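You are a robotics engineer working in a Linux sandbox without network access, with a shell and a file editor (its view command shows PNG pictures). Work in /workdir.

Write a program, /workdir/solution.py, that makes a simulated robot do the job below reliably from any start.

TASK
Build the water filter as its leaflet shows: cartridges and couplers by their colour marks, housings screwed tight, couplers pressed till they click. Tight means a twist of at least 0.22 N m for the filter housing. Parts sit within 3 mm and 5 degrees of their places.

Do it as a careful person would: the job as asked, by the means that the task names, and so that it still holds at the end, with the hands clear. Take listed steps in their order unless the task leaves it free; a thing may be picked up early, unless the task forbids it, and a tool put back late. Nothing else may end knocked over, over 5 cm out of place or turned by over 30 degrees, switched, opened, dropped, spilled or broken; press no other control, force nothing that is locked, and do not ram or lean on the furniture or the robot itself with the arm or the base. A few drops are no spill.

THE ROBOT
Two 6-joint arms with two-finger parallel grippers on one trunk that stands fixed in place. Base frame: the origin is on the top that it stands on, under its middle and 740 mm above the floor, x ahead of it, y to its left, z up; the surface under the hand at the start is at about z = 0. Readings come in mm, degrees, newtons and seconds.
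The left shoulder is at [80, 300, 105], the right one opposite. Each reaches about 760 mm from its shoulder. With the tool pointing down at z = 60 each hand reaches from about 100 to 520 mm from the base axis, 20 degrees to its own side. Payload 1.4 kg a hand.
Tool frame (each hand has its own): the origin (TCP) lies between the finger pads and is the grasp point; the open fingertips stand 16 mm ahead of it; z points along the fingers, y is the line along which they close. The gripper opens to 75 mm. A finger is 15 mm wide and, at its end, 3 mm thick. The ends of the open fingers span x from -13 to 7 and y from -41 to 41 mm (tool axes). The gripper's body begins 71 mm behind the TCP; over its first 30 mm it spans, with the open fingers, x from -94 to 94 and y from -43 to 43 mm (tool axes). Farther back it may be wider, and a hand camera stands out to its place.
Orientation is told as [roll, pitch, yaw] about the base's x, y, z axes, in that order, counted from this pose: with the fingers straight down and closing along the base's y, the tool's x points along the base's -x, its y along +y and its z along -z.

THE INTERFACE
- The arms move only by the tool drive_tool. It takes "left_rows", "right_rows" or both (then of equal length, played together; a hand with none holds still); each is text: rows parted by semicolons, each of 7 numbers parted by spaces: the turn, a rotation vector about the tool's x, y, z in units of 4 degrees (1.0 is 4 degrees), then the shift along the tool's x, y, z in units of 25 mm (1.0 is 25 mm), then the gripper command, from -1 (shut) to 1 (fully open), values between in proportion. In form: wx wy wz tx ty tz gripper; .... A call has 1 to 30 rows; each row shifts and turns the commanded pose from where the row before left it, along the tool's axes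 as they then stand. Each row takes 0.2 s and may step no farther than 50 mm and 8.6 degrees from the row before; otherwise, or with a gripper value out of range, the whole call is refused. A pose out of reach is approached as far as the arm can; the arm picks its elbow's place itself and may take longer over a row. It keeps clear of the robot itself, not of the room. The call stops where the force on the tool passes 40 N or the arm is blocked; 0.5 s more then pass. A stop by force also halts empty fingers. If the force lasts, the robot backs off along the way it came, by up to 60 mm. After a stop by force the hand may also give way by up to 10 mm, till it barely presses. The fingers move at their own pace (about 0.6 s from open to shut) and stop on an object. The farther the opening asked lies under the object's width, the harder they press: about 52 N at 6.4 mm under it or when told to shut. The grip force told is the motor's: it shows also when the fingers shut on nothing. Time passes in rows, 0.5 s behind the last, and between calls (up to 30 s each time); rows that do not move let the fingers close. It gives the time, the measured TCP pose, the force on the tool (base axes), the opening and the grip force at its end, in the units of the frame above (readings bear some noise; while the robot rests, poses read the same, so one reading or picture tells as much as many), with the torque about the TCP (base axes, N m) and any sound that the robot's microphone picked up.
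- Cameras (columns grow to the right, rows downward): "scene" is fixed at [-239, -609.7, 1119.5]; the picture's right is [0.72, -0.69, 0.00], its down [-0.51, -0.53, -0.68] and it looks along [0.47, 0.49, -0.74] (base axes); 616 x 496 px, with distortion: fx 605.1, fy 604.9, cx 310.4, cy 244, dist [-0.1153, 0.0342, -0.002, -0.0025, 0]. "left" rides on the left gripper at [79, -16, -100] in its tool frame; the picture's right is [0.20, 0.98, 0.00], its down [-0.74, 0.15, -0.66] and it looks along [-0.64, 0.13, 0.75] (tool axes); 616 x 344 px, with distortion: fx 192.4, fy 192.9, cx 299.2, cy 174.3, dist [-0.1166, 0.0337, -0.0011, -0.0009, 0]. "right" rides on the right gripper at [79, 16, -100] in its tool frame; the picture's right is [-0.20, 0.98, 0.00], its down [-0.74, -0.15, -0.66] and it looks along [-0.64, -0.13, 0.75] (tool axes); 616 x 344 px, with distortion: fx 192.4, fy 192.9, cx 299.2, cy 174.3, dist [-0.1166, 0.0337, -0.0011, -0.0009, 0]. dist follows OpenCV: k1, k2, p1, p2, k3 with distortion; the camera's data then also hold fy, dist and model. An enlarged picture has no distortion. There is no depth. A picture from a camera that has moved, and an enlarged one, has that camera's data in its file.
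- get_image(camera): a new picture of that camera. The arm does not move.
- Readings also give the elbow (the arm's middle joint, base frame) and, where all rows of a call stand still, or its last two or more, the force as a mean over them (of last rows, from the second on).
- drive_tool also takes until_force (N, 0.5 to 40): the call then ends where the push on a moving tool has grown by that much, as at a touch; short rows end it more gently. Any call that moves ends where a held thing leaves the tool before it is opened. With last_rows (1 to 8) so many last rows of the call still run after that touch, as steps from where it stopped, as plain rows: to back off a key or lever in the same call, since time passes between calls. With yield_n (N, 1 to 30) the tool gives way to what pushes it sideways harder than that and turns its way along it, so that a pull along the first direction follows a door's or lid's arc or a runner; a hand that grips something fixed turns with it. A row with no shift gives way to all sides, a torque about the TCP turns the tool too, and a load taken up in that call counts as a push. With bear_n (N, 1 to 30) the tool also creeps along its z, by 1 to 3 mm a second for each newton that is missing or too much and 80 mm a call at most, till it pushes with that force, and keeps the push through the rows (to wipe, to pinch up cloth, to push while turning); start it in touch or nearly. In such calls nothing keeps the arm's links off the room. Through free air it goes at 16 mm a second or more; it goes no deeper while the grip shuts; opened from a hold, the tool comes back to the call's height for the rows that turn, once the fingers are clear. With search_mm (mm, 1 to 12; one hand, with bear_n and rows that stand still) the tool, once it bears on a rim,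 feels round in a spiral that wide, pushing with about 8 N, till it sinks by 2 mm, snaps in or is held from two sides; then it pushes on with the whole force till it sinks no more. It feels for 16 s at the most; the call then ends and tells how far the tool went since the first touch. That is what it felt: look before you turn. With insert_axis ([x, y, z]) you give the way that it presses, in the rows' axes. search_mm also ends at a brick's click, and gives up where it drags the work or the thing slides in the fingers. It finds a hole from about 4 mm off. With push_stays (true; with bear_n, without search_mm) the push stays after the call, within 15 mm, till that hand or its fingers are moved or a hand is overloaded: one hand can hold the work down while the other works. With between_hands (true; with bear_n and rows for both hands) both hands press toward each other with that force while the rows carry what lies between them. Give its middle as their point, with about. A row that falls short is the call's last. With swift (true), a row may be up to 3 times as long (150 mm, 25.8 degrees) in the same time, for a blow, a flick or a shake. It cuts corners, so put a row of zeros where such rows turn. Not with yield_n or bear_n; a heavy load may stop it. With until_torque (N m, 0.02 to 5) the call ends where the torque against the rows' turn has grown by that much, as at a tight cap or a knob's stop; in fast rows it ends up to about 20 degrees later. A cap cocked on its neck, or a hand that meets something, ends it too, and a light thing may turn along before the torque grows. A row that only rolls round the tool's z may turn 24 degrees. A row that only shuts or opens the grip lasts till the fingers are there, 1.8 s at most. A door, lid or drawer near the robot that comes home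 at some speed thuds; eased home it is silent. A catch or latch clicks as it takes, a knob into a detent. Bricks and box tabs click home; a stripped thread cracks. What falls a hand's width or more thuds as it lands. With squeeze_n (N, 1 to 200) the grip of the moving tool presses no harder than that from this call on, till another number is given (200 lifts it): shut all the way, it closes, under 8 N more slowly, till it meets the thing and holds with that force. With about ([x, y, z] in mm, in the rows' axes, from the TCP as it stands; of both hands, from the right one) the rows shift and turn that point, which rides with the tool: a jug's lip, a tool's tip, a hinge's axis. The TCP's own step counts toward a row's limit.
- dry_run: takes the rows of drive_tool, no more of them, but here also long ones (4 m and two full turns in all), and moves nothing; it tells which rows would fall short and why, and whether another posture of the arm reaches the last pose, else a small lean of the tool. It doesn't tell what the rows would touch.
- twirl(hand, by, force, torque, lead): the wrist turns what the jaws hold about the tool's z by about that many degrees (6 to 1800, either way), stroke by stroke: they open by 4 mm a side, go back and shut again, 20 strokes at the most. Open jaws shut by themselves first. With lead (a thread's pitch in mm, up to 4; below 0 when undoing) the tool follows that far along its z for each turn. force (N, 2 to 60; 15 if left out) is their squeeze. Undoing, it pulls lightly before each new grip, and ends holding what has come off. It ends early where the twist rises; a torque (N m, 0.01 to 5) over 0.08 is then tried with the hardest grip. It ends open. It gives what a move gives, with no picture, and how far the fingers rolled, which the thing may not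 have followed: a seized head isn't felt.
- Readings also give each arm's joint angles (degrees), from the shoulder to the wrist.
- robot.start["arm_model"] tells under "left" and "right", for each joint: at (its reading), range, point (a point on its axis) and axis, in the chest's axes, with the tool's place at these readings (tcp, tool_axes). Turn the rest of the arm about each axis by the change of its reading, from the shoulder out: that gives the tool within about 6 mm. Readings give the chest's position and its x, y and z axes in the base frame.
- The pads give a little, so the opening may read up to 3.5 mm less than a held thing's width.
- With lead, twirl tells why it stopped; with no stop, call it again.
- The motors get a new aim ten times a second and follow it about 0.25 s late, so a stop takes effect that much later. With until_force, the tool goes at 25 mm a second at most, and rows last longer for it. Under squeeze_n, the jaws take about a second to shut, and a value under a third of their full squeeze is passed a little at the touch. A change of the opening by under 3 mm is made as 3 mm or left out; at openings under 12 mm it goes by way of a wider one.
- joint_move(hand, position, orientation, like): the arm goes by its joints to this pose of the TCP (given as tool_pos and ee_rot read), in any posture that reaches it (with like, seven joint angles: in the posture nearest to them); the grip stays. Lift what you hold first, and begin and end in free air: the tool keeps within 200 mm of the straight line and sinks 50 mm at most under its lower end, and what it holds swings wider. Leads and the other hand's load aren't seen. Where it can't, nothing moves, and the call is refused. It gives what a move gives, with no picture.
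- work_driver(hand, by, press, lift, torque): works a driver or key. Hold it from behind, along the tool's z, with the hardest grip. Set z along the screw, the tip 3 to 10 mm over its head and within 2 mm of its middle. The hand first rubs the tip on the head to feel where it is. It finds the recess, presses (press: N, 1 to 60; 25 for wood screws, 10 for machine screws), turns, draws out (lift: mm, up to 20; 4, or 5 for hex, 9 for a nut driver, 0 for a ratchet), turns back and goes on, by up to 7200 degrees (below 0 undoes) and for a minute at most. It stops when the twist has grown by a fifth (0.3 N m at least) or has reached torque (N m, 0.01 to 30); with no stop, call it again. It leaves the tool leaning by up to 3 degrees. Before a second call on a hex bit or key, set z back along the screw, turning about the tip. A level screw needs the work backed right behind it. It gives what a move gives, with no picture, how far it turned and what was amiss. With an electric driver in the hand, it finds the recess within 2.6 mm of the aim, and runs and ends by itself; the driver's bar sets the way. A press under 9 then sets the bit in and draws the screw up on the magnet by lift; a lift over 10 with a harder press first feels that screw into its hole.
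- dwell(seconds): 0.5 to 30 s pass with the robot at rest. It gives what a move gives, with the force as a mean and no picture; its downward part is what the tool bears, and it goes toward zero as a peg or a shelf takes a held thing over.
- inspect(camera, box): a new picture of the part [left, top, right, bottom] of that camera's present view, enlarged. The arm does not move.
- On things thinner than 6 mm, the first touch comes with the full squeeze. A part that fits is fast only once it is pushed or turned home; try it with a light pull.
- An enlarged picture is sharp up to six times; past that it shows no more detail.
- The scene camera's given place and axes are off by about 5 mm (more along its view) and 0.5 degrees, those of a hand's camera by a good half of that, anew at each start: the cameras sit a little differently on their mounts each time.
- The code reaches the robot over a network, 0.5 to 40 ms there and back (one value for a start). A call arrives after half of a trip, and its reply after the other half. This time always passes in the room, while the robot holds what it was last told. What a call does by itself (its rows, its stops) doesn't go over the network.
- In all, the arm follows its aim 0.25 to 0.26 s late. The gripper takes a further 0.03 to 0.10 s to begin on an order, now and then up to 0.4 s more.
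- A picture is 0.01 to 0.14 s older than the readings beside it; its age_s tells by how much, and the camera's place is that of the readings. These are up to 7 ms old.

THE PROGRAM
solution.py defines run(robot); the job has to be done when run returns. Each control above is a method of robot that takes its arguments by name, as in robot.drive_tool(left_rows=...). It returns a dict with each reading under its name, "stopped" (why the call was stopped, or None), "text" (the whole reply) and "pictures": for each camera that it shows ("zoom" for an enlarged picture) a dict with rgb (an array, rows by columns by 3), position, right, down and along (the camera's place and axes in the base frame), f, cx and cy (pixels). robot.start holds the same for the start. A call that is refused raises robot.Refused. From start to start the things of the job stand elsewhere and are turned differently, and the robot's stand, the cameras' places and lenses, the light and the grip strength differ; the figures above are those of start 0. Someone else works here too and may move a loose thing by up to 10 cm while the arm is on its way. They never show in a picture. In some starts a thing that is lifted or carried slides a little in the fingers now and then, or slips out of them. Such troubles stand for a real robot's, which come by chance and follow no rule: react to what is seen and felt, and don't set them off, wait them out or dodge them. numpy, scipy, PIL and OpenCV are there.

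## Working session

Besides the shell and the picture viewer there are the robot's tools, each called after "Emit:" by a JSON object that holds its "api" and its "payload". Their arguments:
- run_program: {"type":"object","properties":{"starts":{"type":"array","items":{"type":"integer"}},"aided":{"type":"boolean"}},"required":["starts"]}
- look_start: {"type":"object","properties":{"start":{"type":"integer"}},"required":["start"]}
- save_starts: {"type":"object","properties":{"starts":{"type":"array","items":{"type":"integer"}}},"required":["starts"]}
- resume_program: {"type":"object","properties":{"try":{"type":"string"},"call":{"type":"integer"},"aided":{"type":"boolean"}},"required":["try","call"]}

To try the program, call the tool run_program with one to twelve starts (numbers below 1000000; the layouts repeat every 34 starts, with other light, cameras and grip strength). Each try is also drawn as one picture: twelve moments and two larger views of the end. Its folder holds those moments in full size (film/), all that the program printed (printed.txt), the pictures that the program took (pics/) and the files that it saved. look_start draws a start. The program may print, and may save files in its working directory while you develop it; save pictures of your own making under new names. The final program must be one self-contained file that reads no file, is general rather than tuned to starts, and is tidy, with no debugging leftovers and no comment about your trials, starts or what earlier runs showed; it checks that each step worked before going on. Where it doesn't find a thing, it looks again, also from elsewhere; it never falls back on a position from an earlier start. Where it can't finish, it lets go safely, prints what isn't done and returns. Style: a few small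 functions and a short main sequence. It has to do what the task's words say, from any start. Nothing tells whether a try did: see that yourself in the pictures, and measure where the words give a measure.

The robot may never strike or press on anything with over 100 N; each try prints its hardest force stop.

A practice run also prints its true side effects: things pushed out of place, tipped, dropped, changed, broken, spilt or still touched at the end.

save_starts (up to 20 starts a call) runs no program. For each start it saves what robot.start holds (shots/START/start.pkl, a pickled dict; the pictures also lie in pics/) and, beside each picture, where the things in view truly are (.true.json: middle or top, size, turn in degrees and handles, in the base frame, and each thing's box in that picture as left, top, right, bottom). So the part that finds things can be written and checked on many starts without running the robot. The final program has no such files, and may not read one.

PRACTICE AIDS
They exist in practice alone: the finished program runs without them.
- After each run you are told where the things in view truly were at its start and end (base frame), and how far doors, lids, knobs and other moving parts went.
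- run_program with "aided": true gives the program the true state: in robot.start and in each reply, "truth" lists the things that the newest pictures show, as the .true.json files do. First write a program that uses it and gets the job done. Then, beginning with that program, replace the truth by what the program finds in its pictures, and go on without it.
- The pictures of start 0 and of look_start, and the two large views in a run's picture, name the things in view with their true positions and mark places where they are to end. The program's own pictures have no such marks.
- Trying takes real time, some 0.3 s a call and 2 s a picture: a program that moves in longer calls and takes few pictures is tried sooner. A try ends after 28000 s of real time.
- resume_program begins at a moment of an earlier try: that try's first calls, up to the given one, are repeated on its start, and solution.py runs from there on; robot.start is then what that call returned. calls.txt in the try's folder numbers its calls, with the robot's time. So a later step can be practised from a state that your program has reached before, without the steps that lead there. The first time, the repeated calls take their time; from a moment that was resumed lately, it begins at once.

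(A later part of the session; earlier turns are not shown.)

```bash
cd /workdir && cat src/5_bench.py src/6_plan.py
```

```text
# --------------------------------------------------------------- the bench

LIKELY, FAINT = 0.27, 0.19                      # scores of a fit: for what is expected, and the least
SURE = {'ring': 0.4, 'cartridge': 0.53, 'housing': 0.4, 'coupler': 0.39}        # and for a new find
PARKS = np.array([(swing, tip, 40, 25 - tip, 90, 0) for swing, tip in
                  ((-45, -5), (-45, 15), (-90, -5), (-140, -5), (-140, 15), (-140, 30))], float)
GROUND = np.mgrid[30:700:10, -640:760:10, 20:21].reshape(3, -1).T.astype(float)


class Bench:
    """What is known of the things on the table, and how the arms get about among them."""

    def __init__(self, robot):
        self.robot, self.scene, self.random = robot, Camera(robot, 'scene'), np.random.default_rng(0)
        self.arms = [Arm(robot, 'left', 1), Arm(robot, 'right', -1)]
        self.base, self.board, self.fittings = make_base(), make_board(), make_fittings()
        self.leaflet, self.stand, self.parts = make_leaflet(), make_stand(), make_parts()
        self.marks = np.zeros((3, 3))           # how much the mark at each neck looks like each cartridge
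        self.just_seen = None                   # a part that a hand has just seen from close by

    def things(self, *but):
        """All that is on the table, where it was last seen."""
        held = [arm.held for arm in self.arms]
        return [t for t in (self.base, self.board, self.fittings, self.leaflet, self.stand, *self.parts)
                if t.T is not None and t not in but and t not in held]

    def seated(self):
        return [part for part in self.parts if part.seat is not None]

    def loose(self):
        return [part for part in self.parts if part.seat is None]

    def missing(self):
        return [part for part in self.parts if part.lost]

    def assembly(self):
        """The base with what sits on it, as one thing."""
        tubes = [type(s)(s.z0 + z, s.z1 + z, s.outer, None if part.kind == 'ring' else s.colour, s.inner, x, y)
                 for part in self.seated() for x, y, z in [part.seat[:3, 3]] for s in part.solids]
        return Thing('base', self.base.solids + tubes, self.base.T)

    def move_base(self, T):
        self.base.T = T
        for part in self.seated():
            part.T = T @ part.seat

    def floor(self, point):
        """The height of what a part would lie on."""
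        for thing, top in ((self.base, BASE_TOP), (self.fittings, REST_TOP), (self.board, BOARD_TOP)):
            if thing.distance(np.array([[*point[:2], top - 2]]))[0] < 0:
                return top
        return 0

    def grounded(self, part, eye):
        """A part moved along the line of sight till it rests on what is under it."""
        sunk = self.floor(part.centre) - part.T[2, 3] if part.upright else max(
            self.floor(point) + s.outer - point[2] for s in part.solids for point in [apply(part.T, s.points.mean(0))])
        return part.at(along_sight(part.T, eye, sunk if abs(sunk) < 11 or part.cloud[:, 2].min() < -3 else 0))

    def clearance(self, arm, balls, *but, limit=40):
        """The least gap, up to a limit, between each set of balls and its surroundings."""
        centres, radii = balls[..., :3].reshape(-1, 3), balls[..., 3].ravel()
        gaps = np.minimum(centres[:, 2] - radii, limit)
        near = np.tile(np.arange(balls.shape[-2]) < balls.shape[-2] - UPPER_ARM, len(radii) // balls.shape[-2])
        for thing in [*self.things(*but), *(other.body for other in self.arms if arm not in (other, None))]:
            low, high = thing.bounds
            outside = np.maximum(low - centres, centres - high).max(1)
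            close = np.flatnonzero((outside - radii < gaps) & (near | (thing is not self.stand)))
            gaps[close] = np.minimum(gaps[close], thing.distance(centres[close]) - radii[close])
        hand, shoulder = balls[..., :-WHOLE_ARM, None, :], balls[..., None, -UPPER_ARM:-2, :]
        own = norm(hand[..., :3] - shoulder[..., :3], axis=-1) - hand[..., 3] - shoulder[..., 3]
        return np.minimum(gaps.reshape(balls.shape[:-1]).min(-1), own.min((-1, -2)))

    def travel(self, arm, goal):
        """Takes an arm to joint angles on a way that keeps clear of everything."""
        if leeway(goal) < 0:
            raise Trouble(f'out of reach of the {arm.name} arm')
        if arm.parked:
            arm.swing(ALOFT)
            arm.parked = False
        ends = self.clearance(arm, arm.balls(np.array([arm.q, goal]), arm.width, True))
        t = np.linspace(0, 1, 28)
        wanted = np.minimum(28, np.minimum(ends[0] + 150 * t, ends[1] + 150 * (1 - t)))
        curve = np.array([(1 - t) ** 3, 3 * t * (1 - t) ** 2, 3 * t * t * (1 - t), t ** 3]).T
        knots, best = np.linspace(arm.q, goal, 4)[None], (np.inf, None)
        for scatter in (0, 12, 20, 20, 10, 30, 10, 5):
            if scatter:
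                knots = np.repeat(best[1][None], 40, 0)
                knots[:, 1:3] += scatter * (self.random.normal(size=(40, 2, 6)) - (0, 0.3, 0.2, 0, 0, 0))
            paths = curve @ knots
            lack = np.maximum(wanted - self.clearance(arm, arm.balls(paths, arm.width, True)), 0).max(1)
            lack += 1000 * (leeway(paths).min(1) < min(3, leeway(arm.q), leeway(goal)) - 0.01)
            costs = lack + 0.02 * norm(np.diff(paths, axis=1), axis=2).sum(1)
            if costs.min() < best[0]:
                best = costs.min(), knots[costs.argmin()], lack[costs.argmin()]
            if best[2] < 3:
                break
        if best[2] > 16:
            raise Trouble(f'no free way for the {arm.name} arm')
        arm.lag = (arm.lag + (-FRICTION, FRICTION)) / 2
        arm.sweep(curve @ best[1])

    def park(self, arm, elsewhere=False):
        """Swings an arm aside, to where it hides the least from the scene camera."""
        watch = np.mgrid[150:600:30, -450:560:30, 30:31].reshape(3, -1).T
        if elsewhere or not arm.parked:
            goal = min((q for q in PARKS if abs(q[0] - arm.q[0]) > 20 or not arm.parked),
                       key=lambda q: Balls(arm.balls(q, OPEN)).hides(watch, self.scene.T[:3, 3]).sum())
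            if not arm.parked:
                self.travel(arm, ALOFT)
            arm.swing(goal)
            arm.parked = True

    def make_way(self, arm):
        self.park(self.arms[arm is self.arms[0]])

    def vantages(self, arm, points):
        """Joint angles with the hand high up and its camera on the points."""
        q = self.random.uniform((-50, -25, 45, -20, 45, -100), (100, 45, 140, 84, 140, 100), (20000, 6))
        eyes = arm.pose(q) @ arm.mount
        good = arm.camera.covers(points, eyes).all(-1) & (leeway(q) > 8)
        good &= norm(eyes[:, :3, 3] - points.mean(0), axis=1) < 430
        good &= moved(inv(eyes), np.r_[points.mean(0), 0][None])[:, 0, 1] < -40       # clear of the fingers
        q = q[good][:1500]
        q = q[(arm.balls(q, OPEN)[:, :-UPPER_ARM] @ (0, 0, 1, -1)).min(1, initial=999) > 175]
        return q[self.clearance(arm, arm.balls(q, OPEN), limit=45) >= 45] if len(q) else q

    def look(self, points, margin, arm=None):
        """A view from a hand's camera, or from the scene camera."""
        if arm:
            return arm.look(points, margin)
        return self.scene.look(points, margin, [other.body for other in self.arms])

    def outlooks(self, patches, margin=110):
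        """Looks at patches of the table from one place after another; yields views and whose they are."""
        for elsewhere in (False, True):
            for arm in self.arms:
                self.park(arm, elsewhere)
            yield [self.look(patch, margin) for patch in patches], None
        for arm in self.arms:
            for patch in patches:
                if patch[:, 1].mean() * arm.side > -120 and len(q := self.vantages(arm, patch)):
                    arm.width = OPEN
                    self.travel(arm, q[norm(q - arm.q, axis=1).argmin()])
                    yield [self.look(patch, margin, arm)], arm
            self.park(arm)

    def find_board(self):
        """Finds the board, and levels the scene camera by it."""
        guess = self.board.at(shift(365, 40) @ turn(z=-90))
        guesses = [guess.at(guess.T @ shift(x) @ turn(z=a)) for x in range(-220, 221, 20) for a in (-2, 0, 2)]
        for (view,), arm in self.outlooks([guess.cloud]):
            board, score = search(view, guesses, 55, tries=8, spread=(30, 30, 8, 0.005, 0.005, 3))
            if score > LIKELY and not arm:
                break
        else:
            raise Trouble('the board is not in sight')
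        self.scene.gain = self.scene.gain * colour_gain(view.rgb)
        self.board.T = self.fittings.T = shift(*board.T[:2, 3]) @ turn(z=heading(board.T))
        self.scene.fix = self.board.T @ inv(board.T) @ self.scene.fix
        guess = self.leaflet.at(self.board.T @ shift(0, 176))
        self.leaflet.T = search(self.look(guess.cloud, 50), [guess], 60, spread=(30, 30, 0.5, 0.1, 0.1, 2))[0].T

    def find_base(self):
        middle, whole, others = self.board.T @ shift(0, 35, BASE_TOP), self.assembly(), self.things(self.base, *self.seated())
        guesses = [whole.at(middle @ turn(z=a + end)) for a in range(-32, 33, 4) for end in (0, 180)]
        for (view,), arm in self.outlooks([guesses[16].cloud]):
            base, _ = search(view, guesses, 150, others)
            base, score = search(self.look(base.cloud, 15, arm), [base], 15, others)
            if score > 1.5 * LIKELY:
                T = along_sight(base.T, view.eye, BASE_TOP - base.T[2, 3])
                return self.move_base(shift(*T[:3, 3]) @ turn(z=heading(T)))
        raise Trouble('the filter base is not in sight')

    def read_marks(self, view, T):
        """Adds what a view shows of the colour marks on the base."""
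        points = apply(T, [(x, -39, 0.2) for x in NECKS])
        pixels = view.project(points)
        rgb = cv2.remap(cv2.blur(view.rgb, (3, 3)), np.float32(pixels)[None], None, cv2.INTER_LINEAR)[0]
        seen = view.shows(pixels) & ~np.any([t.hides(points, view.eye) for t in (self.base.at(T), *view.screens)], axis=0)
        self.marks += seen[:, None] * np.array([likeness(colour, rgb) for colour in CARTRIDGES]).T

    def guesses(self, part, point):
        """The ways in which a part can rest around a point."""
        x, y, floor = point[0], point[1], self.floor(point)
        if part.kind == 'ring':
            return [standing(part, x, y, floor)]
        turns = range(0, 180 if part.kind == 'cartridge' else 360, 15)
        return [standing(part, x, y, floor)] + [lying(part, x, y, floor, angle) for angle in turns]

    def hints(self, view, part):
        """Places where a view has the part's colour without a known reason; for a thin ring, places all over."""
        if part.kind == 'ring':
            points = np.vstack([apply(self.board.T, [(x, -105, REST_TOP) for x in RESTS]), GROUND[(GROUND % 60 == 0)[:, :2].all(1)]])
            yield from points[view.shows(view.project(points))]
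            return
        blur = 6 * view.f * max(-view.T[2, 2], 0.3) / view.eye[2]
        like, pixels = cv2.GaussianBlur(likeness(part.colour, view.rgb), (0, 0), blur), view.project(GROUND)
        values = cv2.remap(like, np.float32(pixels)[None], None, cv2.INTER_LINEAR)[0] * view.shows(pixels)
        for thing in [*self.things(part, self.board, self.base), *view.screens]:
            some = np.flatnonzero(values > 0.08)
            values[some] *= ~thing.hides(GROUND[some] + (GROUND[some] - view.eye) / 50, view.eye)
        for _ in range(7):
            if values.max() > 0.08:
                yield (point := GROUND[values.argmax()])
                values[norm(GROUND - point, axis=1) < 55] = 0

    def overlaps(self, thing, part):
        """Would a part there be inside the leaflet, or be another one that is known already?"""
        twins = [other for other in self.parts if other is not part and other.kind == part.kind and not other.lost]
        return self.leaflet.distance(thing.centre[None])[0] < 0 or any(
            other.distance(thing.centre[None])[0] < 0.5 * part.radius for other in twins)

    def close_look(self, part, guess, arm=None, reach=15):
        """The best fit of a part near a guess, and its score."""
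        view, others = self.look(guess.cloud, reach + 5, arm), self.things(part)
        found, score = search(view, [guess], reach, others)
        if score < SURE[part.kind] + 0.1 and part.seat is None:
            other, better = search(view, self.guesses(part, guess.centre), reach + 25, others)
            if better > max(score + 0.05, SURE[part.kind]):
                found, score = other, better
        found = found.at(aligned(found.T, guess.T))
        return found if arm else self.grounded(found, view.eye), 0 if self.overlaps(found, part) else score

    def confirm(self, part, arm=None, least=LIKELY):
        """Looks closely at where a part should be; notes its pose, or that it is gone."""
        found, score = self.close_look(part, part, arm, 10 if arm else 15)
        part.lost = score < least
        part.T = part.T if part.lost else found.T
        return not part.lost

    def seek(self, views, parts, arm):
        """Looks for parts of one kind and colour all over some views."""
        part, sure = parts[0], SURE[parts[0].kind]
        fits = [search(view, self.guesses(part, point), part.length / 2 + 35, self.things(), 3)
                for view in views for point in self.hints(view, part)]
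        close = []
        for found, score in sorted(fits, key=lambda fitted: -fitted[1]):
            fresh = all(norm(found.centre - other.centre) > 15 for other, _ in close) and not self.overlaps(found, part)
            if fresh and score > sure / 2 and len(close) < len(parts) + 2:
                close.append(self.close_look(part, found, arm))
        for found, score in sorted(close, key=lambda fitted: -fitted[1]):
            if parts and score > sure and not self.overlaps(found, parts[0]):
                part = parts.pop(0)
                part.T, part.lost = found.T, False

    def survey(self, wanted):
        """Looks for the parts whose places are not known, till the wanted ones are found."""
        y = self.board.centre[1]
        patches = [box((x - 50, x + 50), (y + side - 50, y + side + 50), (0, 40)).points
                   for x, side in ((450, -330), (450, 330), (220, -330), (220, 330), (250, 0))]
        for views, arm in self.outlooks(patches, 180):
            for part in self.missing():
                part.T = None
            for name in sorted({part.name for part in self.missing()}):
                self.seek(views, [part for part in self.missing() if part.name == name], arm)
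            if not any(part.lost for part in wanted):
                break

    def refresh(self):
        """Checks by the scene camera that the loose parts have stayed in their places."""
        bodies, known, self.just_seen = [arm.body for arm in self.arms], self.just_seen, None
        for part in self.loose():
            if not part.lost and part is not known and self.scene.covers(part.cloud).all():
                hidden = np.any([thing.hides(part.cloud, self.scene.T[:3, 3]) for thing in (*bodies, *self.things(part))], axis=0)
                if hidden.mean() < 0.2:
                    self.confirm(part)

    def calibrate(self, arm):
        """Learns an arm's errors from its views of the base, and where its fingers are."""
        self.make_way(arm)
        arm.errors, arm.lens = np.zeros((4, 6)), np.eye(4)
        q = self.vantages(arm, self.base.cloud[::9])
        chosen, samples, fingers = [q[norm(q[:, 4:] - (90, 0), axis=1).argmin()]], [], []
        for _ in range(13):
            self.travel(arm, chosen[-1])
            view = arm.look(self.base.cloud, 15 if len(samples) > 2 else 50)
            guesses = [self.base.at(self.base.T @ turn(z=a)) for a in ((0,) if len(samples) > 2 else (-5, 0, 5))]
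            base, score = search(view, guesses, 25 if len(samples) > 2 else 80,
                                 self.things(self.base, self.board, self.fittings), spread=(30, 30, 20, 4, 4, 6))
            if score > LIKELY:
                samples.append((arm.q, arm.play, inv(arm.T @ arm.lens) @ base.T))
                arm.adjust(samples, self.base.T)
                self.read_marks(view, base.T)
            if len(fingers) < 3:
                fingers.append(arm.finger_offset())
            if len(samples) == 9:
                break
            chosen.append(q[cdist(q, chosen).min(1).argmax()])
        arm.lens = shift(*-np.median(fingers, axis=0))
        if len(samples) < 6 or arm.adjust(samples, self.base.T) > 3:
            raise Trouble(f'the {arm.name} arm could not be calibrated')


# ---------------------------------------------------------------- planning

# Where a part is gripped: how high on its axis, how far aside, its width there, how far ahead of the TCP; a cost.
GRIPS = {'ring': [(1.5, aside, 4, pad, cost) for aside in (26.75, -26.75) for pad, cost in ((12, 0), (14.5, 1.5))],
         'cartridge': [(82, 0, 37, 3, 0), (58, 0, 37, 3, 0.3)],
         'housing': [(119, 0, 37, 8, 0.6), (93, 0, 57, 3, 0), (66, 0, 57, 3, 0.2), (30, 0, 57, 3, 3)],
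         'coupler': [(45, 0, 11, 10, 0), (14, 0, 25, 8, 5)]}
RISE = {'ring': 25, 'cartridge': 40, 'housing': 115, 'coupler': 40}       # clears what it is put over
SPINS = hinge(2, np.arange(0, 360, 15))
RIM = np.array([(x, y, 0, 0) for x in range(-168, 169, 24) for y in range(-48, 49, 24) if abs(x) == 168 or abs(y) == 48])
Move = collections.namedtuple('Move', 'cost part arm grasp start ends seating')


class Grasp:
    """A way of holding a part: the tool's pose in the part's axes, up to a spin about its axis."""

    def __init__(self, height, aside, width, pad, cost, tilt, opening=None):
        self.T = shift(0, aside, height) @ turn(y=-tilt) @ DOWN @ shift(1, 0, -pad)
        self.aside, self.width, self.cost, self.tilt = aside, width, cost, tilt
        self.dip = around((0, aside, 0), turn(x=8 * np.sign(aside)))        # a ring goes on with its far side first
        self.opening = opening or (14 if aside else min(width + 18, OPEN))


def grasps_of(part, arm, bias=0):
    """The grasps in which only the pads touch the part; bias is added to their tilts."""
    tilts = np.arange(-20, 41, 10) if part.kind == 'ring' else np.arange(-140, 141, 10)
    model, found = part.at(np.eye(4)), []
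    for grasp in (Grasp(*grip, tilt) for grip in GRIPS[part.kind] for tilt in tilts + bias):
        balls = moved(grasp.T, np.vstack([finger_balls(grasp.width + 7), arm.palm]))
        if grasp.aside or (model.distance(balls[:, :3]) > balls[:, 3]).all():
            found.append(grasp)
    return found


def blindness(arm, part, grasp):
    """A cost for how badly the hand's camera sees the lower end of a part that is held so."""
    eye = grasp.T @ arm.mount
    _, down, along = apply(inv(eye), (0, 0, -10))
    steep = np.clip((np.degrees(np.arctan2(-down, along)) - 25) / 4, 0, 6)
    flat = np.clip((35 - eye[2, 3]) / 20, 0, 4)
    end_on = np.clip((part.radius + 45 - abs(eye[0, 3])) / 10, 0, 5) * (part.kind != 'ring')
    covered = make_fingers(grasp.width).hides(apply(inv(grasp.T), part.points), arm.mount[:3, 3]).mean()
    return steep + flat + end_on + np.clip(30 * (covered - 0.27), 0, 5) + abs(grasp.tilt) / 100


def screening(bench, arm, part, tools, targets):
    """A cost for other things that stand between the hand's camera and what it has to see."""
    eyes = (backed(tools, 25) @ arm.mount)[:, :3, 3]
    points = (targets + np.linspace(0.25, 0.85, 5)[:, None, None] * (eyes - targets)).reshape(-1, 3)
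    gaps = [np.where(thing.distance(targets) > 0, thing.distance(points).reshape(5, -1).min(0), np.inf)
            for thing in bench.things(part) if thing.cloud[:, 2].max() > 80]
    return np.clip((8 - np.min(gaps, axis=0)) / 3, 0, 5)


def base_blindness(bench, arm, part, grasp, tools):
    """A cost for how little of the base's rim the hand's camera sees past the fingers and the held part."""
    heights = np.array([shift(z=25), shift(z=RISE[part.kind] - 15)])
    points = moved(inv(heights[:, None] @ tools) @ bench.base.T, RIM)[..., :3].reshape(-1, 3)
    seen = arm.camera.covers(points, arm.mount)
    for screen in (make_fingers(grasp.width), part.at(inv(grasp.T))):
        seen[seen] = ~screen.hides(points[seen], arm.mount[:3, 3])
    return np.clip(25 * (0.4 - seen.reshape(2, len(tools), -1).mean(2).min(0)), 0, 8)


def cramp(arm, q):
    """A cost for a tightly folded arm, and for postures in which it fell short before."""
    q = np.nan_to_num(q)
    return np.clip((q[..., 2] - 132) / 8, 0, None) + sum(5 * np.exp(-norm(q - bad, axis=-1) ** 2 / 35 ** 2) for bad in arm.awkward)


def backed(T, distance):
    """Tool poses drawn back and up, the way in which open fingers leave a part."""
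    way = (0, 0, 1) - T[..., :3, 1] * T[..., 2:3, 1] - 0.7 * T[..., :3, 2]
    T = T.copy()
    T[..., :3, 3] += distance * unit(way)
    return T


def raised(T, height):
    return shift(z=height) @ T


def rate(bench, arm, part, grasps, poses, seating=False):
    """The cost of each grasp on the part in each pose; infinite where it cannot be done."""
    tools = poses[:, None] @ np.array([grasp.dip @ grasp.T if seating else grasp.T for grasp in grasps])
    q = arm.solve(np.array([tools, backed(tools, 25), backed(tools, 60), raised(tools, RISE[part.kind] if seating else 40)]))
    room, costs = leeway(q).min(0), np.full(tools.shape[:2], np.inf)
    possible = (room > 3) & (tools[..., 2, 2] < 0.1) & (abs(tools[..., 2, 1]) < 0.55)
    for opening in {grasp.opening for grasp in grasps}:
        chosen = possible & [grasp.opening == opening for grasp in grasps]
        if chosen.any():
            balls = arm.balls(q[:3, chosen], opening)
            balls[1:, ..., 3] += 2
            gaps = bench.clearance(None, balls, part, limit=25).min(0)
            costs[chosen] = np.where(gaps > -2, 4 * np.exp(-gaps.clip(-2) / 4), np.inf)
    if (possible := np.isfinite(costs)).any():
        targets = np.broadcast_to(raised(poses, 12)[:, None], tools.shape) if seating else tools
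        costs[possible] += screening(bench, arm, part, tools[possible], targets[possible][:, :3, 3])
    for g in np.flatnonzero(possible.any(0)) if seating else ():
        costs[:, g] += base_blindness(bench, arm, part, grasps[g], tools[:, g])
    return costs + 3 * np.exp(-room / 5) + cramp(arm, q[0]) + 2 * abs(tools[..., 2, 1]) + [grasp.cost for grasp in grasps]


def free_spots(bench, part):
    """Level places with room around them, well apart, and out of the way of the parts that come first."""
    points = np.mgrid[200:520:15, -440:480:15, 0:1].reshape(3, -1).T.astype(float)
    on_board = np.array([bench.board.distance(points + (*way[:2], 8)) < 0 for way in (part.radius + 12) * circle(8)])
    points[:, 2] = BOARD_TOP * on_board[0]
    sooner = [other for other in bench.loose() if KINDS.index(other.kind) < KINDS.index(part.kind)]
    room = np.min([thing.distance(points + (0, 0, 3)) - 70 * (thing in sooner)
                   for thing in bench.things(part, bench.board)], axis=0)
    room = np.where(on_board.all(0) == on_board.any(0), room.clip(None, 80), 0)
    room -= abs(points[:, 1] - bench.board.centre[1]) / 30
    spots = []
    while len(spots) < 12 and room.max() > part.radius + 8:
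        spots.append(points[room.argmax()])
        room[norm(points - spots[-1], axis=1) < 75] = 0
    return spots


def rolling_room(bench, part):
    """How far a part can roll before it leaves the board; the edge toward the robot counts as farther off."""
    if part.upright or bench.floor(part.centre) != BOARD_TOP:
        return np.inf
    ways = np.r_[-150:150:3]
    points = (part.centre + np.outer(ways, unit(np.cross(part.T[:3, 2], (0, 0, 1))))) * (1, 1, 0) + (0, 0, BOARD_TOP - 1)
    return (abs(ways) + 30 * (points[:, 0] < bench.board.centre[0] - 150))[bench.board.distance(points) > 0].min(initial=150)


def resting_states(bench, part):
    """Ways to put a part down for a new grip, each as its possible poses."""
    states = []
    for x, y, floor in free_spots(bench, part):
        states.append(standing(part, x, y, floor).T @ SPINS[::2])
        for laid in (lying(part, x, y, floor, angle) for angle in range(0, 360, 45) if part.kind != 'ring'):
            axis = apply(laid.T, np.linspace((0, 0, 0), (0, 0, part.length), 6))
            level = all(bench.floor(point) == floor for point in axis)
            room = min(thing.distance(axis).min() for thing in bench.things(part, bench.board))
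            if level and room > part.radius + 10 and rolling_room(bench, laid) > 3 * part.radius:
                states.append(laid.T @ SPINS[::12])
    return states


def plan(bench, part, seat, chance, direct=True):
    """The next move of a part toward its seat; chance is how much the choice may stray from the best."""
    stray = (chance > 0) * bench.random.uniform(-5, 5, 2)
    grasps = grasps_of(part, bench.arms[0], stray[0])
    flips = [np.eye(4), shift(z=part.length) @ turn(y=180)][:1 + (part.kind == 'cartridge' and not part.upright)]
    where = bench.grounded(part, part.T[:3, 3] + (0, 0, 1)).T
    starts, ends = np.vstack([where @ flip @ turn(z=stray[1]) @ SPINS for flip in flips]), seat @ SPINS

    def table(poses, seating=False):
        costs = np.stack([rate(bench, arm, part, grasps, poses, seating) for arm in bench.arms], 1)
        return costs + chance * bench.random.random(costs.shape[1:])

    picks = table(starts) + [[0.3 * arm.parked] for arm in bench.arms]
    puts = table(ends, True) + [blindness(bench.arms[0], part, grasp) for grasp in grasps]
    onward, targets = puts.min(0), [(ends, puts + (0 if direct else np.inf))]
    if (picks.min(0) + targets[0][1].min(0)).min() > 6 and (states := resting_states(bench, part)):
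        tables = np.split(table(np.vstack(states)), np.cumsum([len(state) for state in states])[:-1])
        best = np.array([t.min(0) for t in tables])
        for _ in range(2):
            values = (best + onward).min((1, 2)) + 3
            onward = np.minimum(onward, (best + values[:, None, None]).min(0))
        targets += [(state, t + value) for state, t, value in zip(states, tables, values)]
    totals = picks.min(0) + np.array([costs.min(0) for _, costs in targets])
    t, a, g = np.unravel_index(totals.argmin(), totals.shape)
    return Move(totals.min(), part, bench.arms[a], grasps[g], starts[picks[:, a, g].argmin()], targets[t][0], t == 0)


def best_pose(bench, arm, poses, seating=False):
    """The best of some poses for the held part; the arm must also reach it as the part really sits in the hand."""
    costs = rate(bench, arm, arm.held, [arm.grasp], poses, seating)[:, 0]
    tools = poses @ (arm.grasp.dip if seating else np.eye(4)) @ inv(arm.hold)
    room = leeway(arm.solve(np.array([tools, raised(tools, RISE[arm.held.kind] if seating else 40)]))).min(0)
    return cheapest(zip(np.where(room > 1, costs + 3 * np.exp(-room / 5), np.inf), poses),
                    f'the {arm.held.name} cannot be put there as it is held')[1]



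def plan_strokes(bench, housing, chance):
    """An arm and a grasp for a housing's knob, the housing's pose at a stroke's start, and the stroke's angle."""
    grasps, options = [Grasp(123, 0, 37, 8.5, tilt / 100, tilt, 56) for tilt in (30, 40, 50)], []
    for arm in bench.arms:
        costs = rate(bench, arm, housing, grasps, housing.T @ SPINS)
        for count in (4, 6, 7):
            worst = np.max([np.roll(costs, k, axis=0) for k in range(count + 1)], axis=0)
            worst += chance * bench.random.random(worst.shape)
            spin, g = np.unravel_index(worst.argmin(), worst.shape)
            options.append((worst.min() - 0.4 * count + 0.3 * arm.parked, arm, grasps[g], housing.T @ SPINS[spin], 15 * count))
    return cheapest(options, f'no way to turn the {housing.name}')[1:]


def plan_press(bench, coupler, chance):
    """An arm, a grasp and the coupler's pose for a push that runs nearly through the wrist."""
    grasps, poses, options = [Grasp(45, 0, 11, 9, 0, tilt) for tilt in range(0, 41, 5)], coupler.T @ SPINS, []
    for arm in bench.arms:
        costs = rate(bench, arm, coupler, grasps, poses) + 2 * chance * bench.random.random((len(poses), 1))
        for i, g in np.argwhere(np.isfinite(costs)):
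            strain = 5 * norm(arm.yielding(arm.solve(poses[i] @ grasps[g].T))[3:])
            options.append((costs[i, g] + strain + 0.3 * arm.parked, arm, grasps[g], poses[i]))
    return cheapest(options, f'no way to press the {coupler.name}')[1:]


def plan_pinch(bench, ring, seat):
    """An arm, a grasp and the seat's pose for one finger in the neck and one outside of a ring that hangs on it."""
    x, y, _ = apply(inv(seat) @ ring.T, (0, 0, 30))        # it leans toward its low side
    inner, outer, options = 13, ring.radius + norm((ring.T - seat)[:2, 3]) + 6, []
    for arm, side in itertools.product(bench.arms, (1, -1)):
        grasps = [Grasp(-0.5, side * (inner + outer) / 2, 8, 14.5, abs(tilt) / 20, tilt, outer - inner) for tilt in range(-20, 41, 10)]
        for askew in (-20, -10, 0, 10, 20):
            where = seat @ turn(z=np.degrees(np.arctan2(y, x)) - 90 * side + askew)
            costs = rate(bench, arm, ring, grasps, raised(where, 22)[None])[0] + abs(askew) / 10
            options += [(cost, arm, grasp, where) for cost, grasp in zip(costs, grasps)]
    return cheapest(options, 'no way to reach the ring')[1:]


def cheapest(options, complaint):
    best = min(options, key=lambda option: option[0], default=[np.inf])
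    if not np.isfinite(best[0]):
        raise Trouble(complaint)
    return best
```

```bash
cd /workdir && cat src/7_moves.py src/8_job.py
```

```text
# ------------------------------------------------------- taking and putting

SQUEEZE = {'ring': 10, 'cartridge': 25, 'housing': 30, 'coupler': 40}
# Heights above the base: at which a part meets what it goes over, at which it is let go, at which it then rests.
MOUTH = {'ring': 14.5, 'cartridge': 19, 'housing': 12, 'coupler': 23}
LET_GO = {'ring': 14.5, 'cartridge': 0, 'housing': 9, 'coupler': 5}
REST = {'ring': 0, 'cartridge': 0, 'housing': 9, 'coupler': 5}
PITCH, TURNS, SCREWED = 3, 720, 3       # the housing's thread, the degrees that it runs, its height when tight
TIGHT = 0.42                            # N m over what free turning reads; 0.22 are asked for


def fit_base(bench, view):
    """The base's pose as a view has it."""
    others = bench.things(bench.base, bench.board, bench.fittings, *bench.seated())
    whole, spread = bench.assembly(), (8, 8, 5, 1, 1, 2)
    starts = search(view, [whole], 12, others, spread=spread)[0], fit(view, whole, spread, others)[0]
    base, score = max((fit(view, start.at(start.T @ shift(x)), spread, others, (4, 3, 2, 2))
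                       for start in starts for x in (-3.5, 0, 3.5)), key=lambda found: found[1])
    if score < LIKELY:
        raise Trouble('the base is no longer in its place')
    return base.T


def see_base(bench, view):
    """The base's pose as a hand's camera sees it, which holds for that hand's posture."""
    T = fit_base(bench, view)
    bench.move_base(around(bench.base.T[:3, 3], twist(gap(bench.base.T, T) * (1, 1, 0, 0, 0, 1))) @ bench.base.T)
    return T


def see_held(arm, view=None):
    """Measures how the held part sits between the fingers; it may have slid or swung along the pads."""
    view = (view or arm.look(apply(arm.T @ arm.hold, arm.held.points), 15)).within(arm.T)
    part, meant = arm.held.at(arm.hold), inv(arm.grasp.T)
    square = around(meant[:3, 3], twist(gap(meant, arm.hold) * (1, 0, 1, 0, 1, 0))) @ meant
    kept, score = fit(view, part, (1, 1, 1, 0.3, 0.1, 0.3), (), (3, 2, 2))
    fits = [(kept, score + 0.04)]
    for T in (square, square @ shift(z=-7), square @ shift(z=7), turn(y=-10) @ square, turn(y=10) @ square):
        coarse, _ = fit(view, part.at(T), (5, 0.02, 5, 0.02, 8, 0.02), (), (12, 9, 7, 5, 3), 0.7)
        fits.append(fit(view, coarse, (2, 1, 2, 1, 2, 1)))
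    found, score = max(fits, key=lambda fitted: fitted[1])
    if score < FAINT:
        raise Trouble(f'the {part.name} is not seen in the hand')
    arm.hold = aligned(found.T, arm.hold)
    return found, score



def approach(bench, arm, part, grasp, where):
    """Brings the open fingers around a part that should be in the pose where."""
    bench.make_way(arm)
    part.T, arm.width = where, grasp.opening
    bench.travel(arm, arm.solve(backed(where @ grasp.T, 60)))
    for distance, least in ((20, LIKELY), (0, FAINT)):
        if not bench.confirm(part, arm, least):
            raise Trouble(f'the {part.name} is no longer in its place')
        if norm(part.centre - part.at(where).centre) > 18 or lean(part.T, where) > 12:
            bench.just_seen = part
            raise Trouble(f'the {part.name} lies elsewhere')
        arm.settle(backed(part.T @ grasp.T, distance), 1.8 + distance / 10, tries=5, height=1 if part.kind == 'ring' else 0.5)


def pick(bench, arm, part, grasp, where):
    approach(bench, arm, part, grasp, where)
    arm.grip(0, SQUEEZE[part.kind])
    arm.held, arm.hold, arm.grasp, arm.source = part, inv(arm.T) @ part.T, grasp, part.T
    arm.withdraw(raised(arm.T, max(40, RISE[part.kind] * (bench.floor(part.centre) == BASE_TOP))))
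    see_held(arm)


def let_go(arm, opening):
    """Opens the fingers and draws them back."""
    if arm.held:
        arm.held.T, arm.held = arm.T @ arm.hold, None
    arm.grip(opening)
    arm.withdraw(backed(arm.T, 60))


def put_down(bench, arm, poses):
    """Puts the held part on the table, in one of some poses."""
    part, where = arm.held, best_pose(bench, arm, poses)
    bench.travel(arm, arm.solve(raised(where, 40) @ inv(arm.hold)))
    with contextlib.suppress(Trouble):
        see_held(arm)
    arm.settle(raised(where, 14) @ inv(arm.hold), 2.5, tries=3)
    arm.glide(raised(where, -6) @ inv(arm.hold), 4)
    arm.relax()
    let_go(arm, arm.grasp.opening)
    bench.confirm(part, arm)



def align(bench, arm, goal, height, within=0.8):
    """Brings the held part to a height above a pose that is told in the base's axes; gives the base's pose."""
    for bound in within * np.array([1.6, 1.6, 1.6, 2, 2.5, 3.5]):
        view = arm.look(np.vstack([apply(arm.T @ arm.hold, arm.held.points), apply(bench.base.T, goal[:3, 3])]), 60)
        see_held(arm, view)
        view.screens.append(arm.held.at(arm.T @ arm.hold))
        base = see_base(bench, view)
        if arm.settle(arm.above(base @ goal @ inv(arm.hold), height), within, arm.hold[:3, 3], 5) < bound:
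            return base
    raise Trouble(f'the {arm.held.name} cannot be lined up')


def hook_on(bench, arm, grasp, goal):
    """Lowers a ring's far side beside the neck and pulls it close, so that the ring can drop home."""
    out = np.array([0, -2 * np.sign(grasp.aside), 0])
    base = align(bench, arm, goal @ shift(*out) @ grasp.dip, 9)
    arm.check(arm.dip(9.5))
    arm.settle(shift(*(base @ goal)[:3, :3] @ (-1.4 * out)) @ arm.T, 1.2, tries=2)


def slip_on(bench, arm, goal):
    """Lowers the held part over its spigot, neck or nipple till it rests."""
    kind = arm.held.kind
    if kind == 'housing':
        base = align(bench, arm, raised(goal, 88), 8, 2)
        arm.check(arm.glide(base @ raised(goal, 12) @ inv(arm.hold), 6))
    for _ in range(3):
        base = align(bench, arm, raised(goal, MOUTH[kind] - LET_GO[kind]), 7)
        arm.check(arm.dip(11))
        for height in np.linspace(MOUTH[kind] - LET_GO[kind] - 4, -8, 4)[1:]:
            arm.check(arm.glide(base @ raised(goal, height) @ inv(arm.hold), 4, give=12))
        arm.relax()
        if (inv(base @ goal) @ arm.T @ arm.hold)[2, 3] < 6:
            return
        arm.withdraw(raised(arm.T, 10))
    raise Trouble(f'the {arm.held.name} does not go on')


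def sits(bench, part, seat, arm=None):
    """Looks whether a part rests in a seat, and notes its pose."""
    before, part.T, part.seat, part.lost = part.T, None, None, True
    view = bench.look(apply(bench.base.T @ seat, part.points), 60, arm)
    view = view.within(fit_base(bench, view) @ inv(bench.base.T))
    there, others = part.at(bench.base.T @ seat), bench.things()
    guesses = [there] + [part.at(before)] * (before is not None)
    if part.kind == 'ring':
        guesses += [part.at(there.T @ spin @ shift(0, y, 6.5) @ turn(x=-15)) for spin in SPINS[::2] for y in (4, 14, 24)]
    home, score = fit(view, there, (1.5, 1.5, 0.3 if part.kind == 'ring' else 3, 0.5, 0.5, 1), others)
    found, score = max((home, score + 0.05), search(view, guesses, 8, others, 6, (8, 8, 2, 3, 3, 1)), key=lambda fitted: fitted[1])
    off, ray = found.centre - there.centre, found.centre - view.eye
    off -= ray * np.clip(off[:2] @ ray[:2] / (ray[:2] @ ray[:2]), -0.012, 0.012)       # its distance is less sure
    part.T, part.lost = found.T, score < LIKELY + 0.05
    if not part.lost and norm(off[:2]) < 3 and -8 < off[2] < 4.5 and lean(there.T, found.T) < 5:
        part.seat, part.T = seat, there.T
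    return part.seat is not None


def tuck_in(bench, ring, seat):
    """Pinches the low side of a ring that hangs askew to the neck, so that its high side slips over."""
    arm, grasp, where = plan_pinch(bench, ring, bench.base.T @ seat)
    goal, arm.width = inv(bench.base.T) @ where @ grasp.T, grasp.opening
    bench.make_way(arm)
    bench.travel(arm, arm.solve(raised(bench.base.T @ goal, 40)))
    for _ in range(2):
        arm.settle(arm.above(see_base(bench, arm.look(ring.cloud, 60)) @ goal, 22), 1.2, tries=4)
    arm.check(arm.dip(23))
    arm.grip(0, 15)
    arm.relax()
    let_go(arm, 18)
    if not sits(bench, ring, seat, arm):
        raise Trouble('the ring does not sit right')



def carry(bench, move, seat):
    """Makes a move: to the seat, or to the table for a new grip."""
    _, part, arm, grasp, start, ends, seating = move
    pick(bench, arm, part, grasp, start)
    if not seating:
        return put_down(bench, arm, ends)
    goal, clicks = inv(bench.base.T) @ best_pose(bench, arm, ends, True), arm.clicks
    bench.travel(arm, arm.solve(raised(bench.base.T @ goal @ grasp.dip, RISE[part.kind]) @ inv(arm.hold)))
    if part.kind == 'ring':
        hook_on(bench, arm, grasp, goal)
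    else:
        slip_on(bench, arm, goal)
    let_go(arm, grasp.opening)
    if not sits(bench, part, seat, arm):
        raise Trouble(f'the {part.name} does not sit right')
    part.fast, part.turned = part.kind == 'coupler' and arm.clicks > clicks, 0


def screw(bench, housing, chance):
    """Turns a housing down, stroke by stroke, till it takes the twist."""
    arm, grasp, start, span = plan_strokes(bench, housing, chance)
    approach(bench, arm, housing, grasp, start)
    start, before, free, firm = housing.T, housing.turned, [], False

    def path(*angles):
        sunk = PITCH / 360 * (min(housing.turned, TURNS) - min(before, TURNS))
        poses = start @ shift(z=-sunk) @ hinge(2, -np.array(angles)) @ grasp.T
        return arm.solve(poses, np.sign(arm.solve(poses[-1]) - arm.q))

    def twist_felt():
        return arm.felt('ft_torque')[2] - np.median(free or 0.2)

    while housing.turned < max(before, TURNS) + 400:
        arm.grip(0, 45 if firm else 25)
        if abs(arm.opening - grasp.width) > 6:
            raise Trouble('the fingers missed the knob')
        if firm:
            for angle in range(2, 32, 2):
                arm.check(arm.follow(path(angle, angle, angle), give=15))
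                if tight := twist_felt() > TIGHT:
                    break
            firm = False
        else:
            stopped = arm.follow(path(*range(5, span + 1, 5)), give=15, until_torque=0.3)
            tight, firm = False, bool(stopped) or twist_felt() > 0.2
            free += [] if firm else [arm.felt('ft_torque')[2]]
        angle = -heading(inv(start) @ arm.T @ inv(grasp.T))
        if tight and housing.turned < 0.7 * TURNS:
            arm.follow(path(*np.linspace(angle, -10, 8)), give=15)
            raise Trouble('the housing binds before it is down')
        housing.turned += max(angle, 5)
        housing.fast = housing.turned > 180
        arm.relax()
        if tight:
            housing.seat = shift(housing.seat[0, 3], 0, SCREWED)
            return let_go(arm, grasp.opening)
        arm.grip(grasp.opening)
        arm.check(arm.follow(path(*np.linspace(angle, 0, int(abs(angle) / 7) + 3)[1:])))
        arm.resync()
        arm.settle(arm.pose(path(0)[0]), 2.5, tries=3, height=0.9)
    housing.fast, housing.turned = False, 0.7 * TURNS
    raise Trouble('the housing does not get tight')


def press(bench, coupler, chance):
    """Pushes a coupler down, harder and harder, till it clicks."""
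    if coupler.fast:
        return
    arm, grasp, where = plan_press(bench, coupler, chance)
    approach(bench, arm, coupler, grasp, where)
    arm.grip(0, 50)
    q, clicks = arm.q, arm.clicks
    for force in range(9, 49, 3):
        stopped = arm.send([q - force * arm.yielding(q)] * 3, give=30)
        if arm.clicks > clicks or stopped or arm.felt('force')[2] > 37:
            break
    coupler.fast = arm.clicks > clicks
    arm.relax()
    let_go(arm, grasp.opening)
    if not coupler.fast:
        raise Trouble(f'the {coupler.name} did not click')


# ------------------------------------------------------------------ the job

def free_hand(bench, arm):
    """Puts down what a hand holds, and takes it out of the way."""
    if arm.parked:
        return
    arm.relax()
    if part := arm.held:
        with contextlib.suppress(Trouble):
            height = (arm.T @ arm.hold)[2, 3] - BASE_TOP - LET_GO[part.kind]
            arm.withdraw(raised(arm.T, np.clip(RISE[part.kind] - height, 10, 120)))
            if arm.opening > 1:
                source = [arm.source[None]] * (bench.floor(arm.source[:3, 3]) < BASE_TOP)
                put_down(bench, arm, np.vstack(source + resting_states(bench, part)))
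        if arm.held:
            let_go(arm, arm.grasp.opening)
            part.T, part.lost = None, True
    elif bench.clearance(arm, arm.balls(arm.q[None], arm.opening))[0] < 25:
        let_go(arm, max(arm.width, min(arm.opening + 16, OPEN)))
    bench.park(arm)



def persist(bench, step, *arguments, tries=8):
    """Tries a step till it works; after a setback the hands are freed and the base is looked for anew."""
    for setbacks in range(tries):
        try:
            if setbacks or any(arm.held for arm in bench.arms):
                for arm in bench.arms:
                    free_hand(bench, arm)
                bench.find_base()
            return step(bench, *arguments, setbacks)
        except (Trouble, ValueError, bench.robot.Refused) as trouble:
            last = trouble
    raise Trouble(last)


def look_round(bench, _):
    bench.find_board()
    bench.find_base()
    for ring, x in zip(bench.parts, RESTS):
        ring.T = bench.board.T @ shift(x, -105, REST_TOP)
        bench.confirm(ring, least=SURE['ring'])
    bench.survey([])


def calibrate(bench, arm, _):
    before = bench.base.T
    bench.calibrate(arm)
    bench.find_base()
    if norm(gap(before, bench.base.T)) > 5:
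        raise Trouble('the base was moved')


def examine(bench, part, seat):
    """Looks at a seat from one place after another, till it is clear how a part lies there."""
    for _, arm in bench.outlooks([apply(bench.base.T @ seat, part.points)], 60):
        with contextlib.suppress(Trouble):
            if sits(bench, part, seat, arm) or arm and not part.lost:
                return


def secure(bench, chance):
    """A housing that lies near the board's edge would roll off at the first jolt: it is put somewhere safe."""
    lying_about = [part for part in bench.parts if part.kind == 'housing' and not part.lost]
    room, housing = min(((rolling_room(bench, part), part) for part in lying_about), key=lambda pair: pair[0], default=(np.inf, None))
    if room < 75:
        move = plan(bench, housing, bench.base.T @ shift(z=LET_GO['housing']), chance, direct=False)
        if np.isfinite(move.cost):
            carry(bench, move, None)


def install(bench, name, x, chance):
    """Gets a part of that name into its place along the base."""
    parts = [part for part in bench.parts if part.name == name]
    kind = parts[0].kind
    seat = shift(x, 0, REST[kind])

    def away(part):
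        return 40 if part.T is None else norm((part.T - bench.base.T @ seat)[:2, 3])

    if chance and away(nearest := min(parts, key=away)) < 45 and not nearest.fast:
        examine(bench, nearest, seat)
    for _ in range(4):
        if part := next((p for p in parts if p.seat is not None and p.seat[0, 3] == x), None):
            return {'housing': screw, 'coupler': press}[kind](bench, part, chance) if kind in ('housing', 'coupler') else None
        choice = [part for part in parts if not part.lost and away(part) < 45]
        if choice and kind == 'ring' and away(choice[0]) < 22:
            return tuck_in(bench, choice[0], seat)
        if not choice:
            bench.refresh()
            if bench.missing():
                bench.survey([part for part in parts if part.lost])
            choice = [part for part in parts if part.seat is None and not part.lost]
            if any(away(part) < 45 for part in choice):
                raise Trouble(f'a {name} lies at that place already')
        moves = [plan(bench, part, bench.base.T @ shift(x, 0, LET_GO[kind]), chance) for part in choice]
        carry(bench, cheapest(moves, f'no {name} can be found and brought to its place'), seat)
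    raise Trouble(f'the {name} could not be gripped so that it goes on')



def steps(bench):
    """The leaflet's steps, as a part's name and its place along the base."""
    colours = max(itertools.permutations(range(3)), key=lambda order: bench.marks[range(3), order].sum())
    return ([('black ring', x) for x in NECKS] + [(f'{CARTRIDGES[c]} cartridge', x) for c, x in zip(colours, NECKS)]
            + [('white housing', x) for x in NECKS] + [(f'{colour} coupler', x) for colour, x in NIPPLES.items()])


def run(robot):
    bench, done = Bench(robot), 0
    try:
        for arm in bench.arms:
            arm.rise()
        persist(bench, look_round)
        for arm in bench.arms:
            persist(bench, calibrate, arm)
        with contextlib.suppress(Trouble):
            persist(bench, secure, tries=3)
        for name, x in steps(bench):
            persist(bench, install, name, x)
            done += 1
    except (Trouble, robot.Refused) as trouble:
        print(f'Stopped: {trouble}. Not done:', ', '.join(name for name, _ in steps(bench)[done:]))
    for arm in bench.arms:
        with contextlib.suppress(Trouble, robot.Refused):
            free_hand(bench, arm)
```

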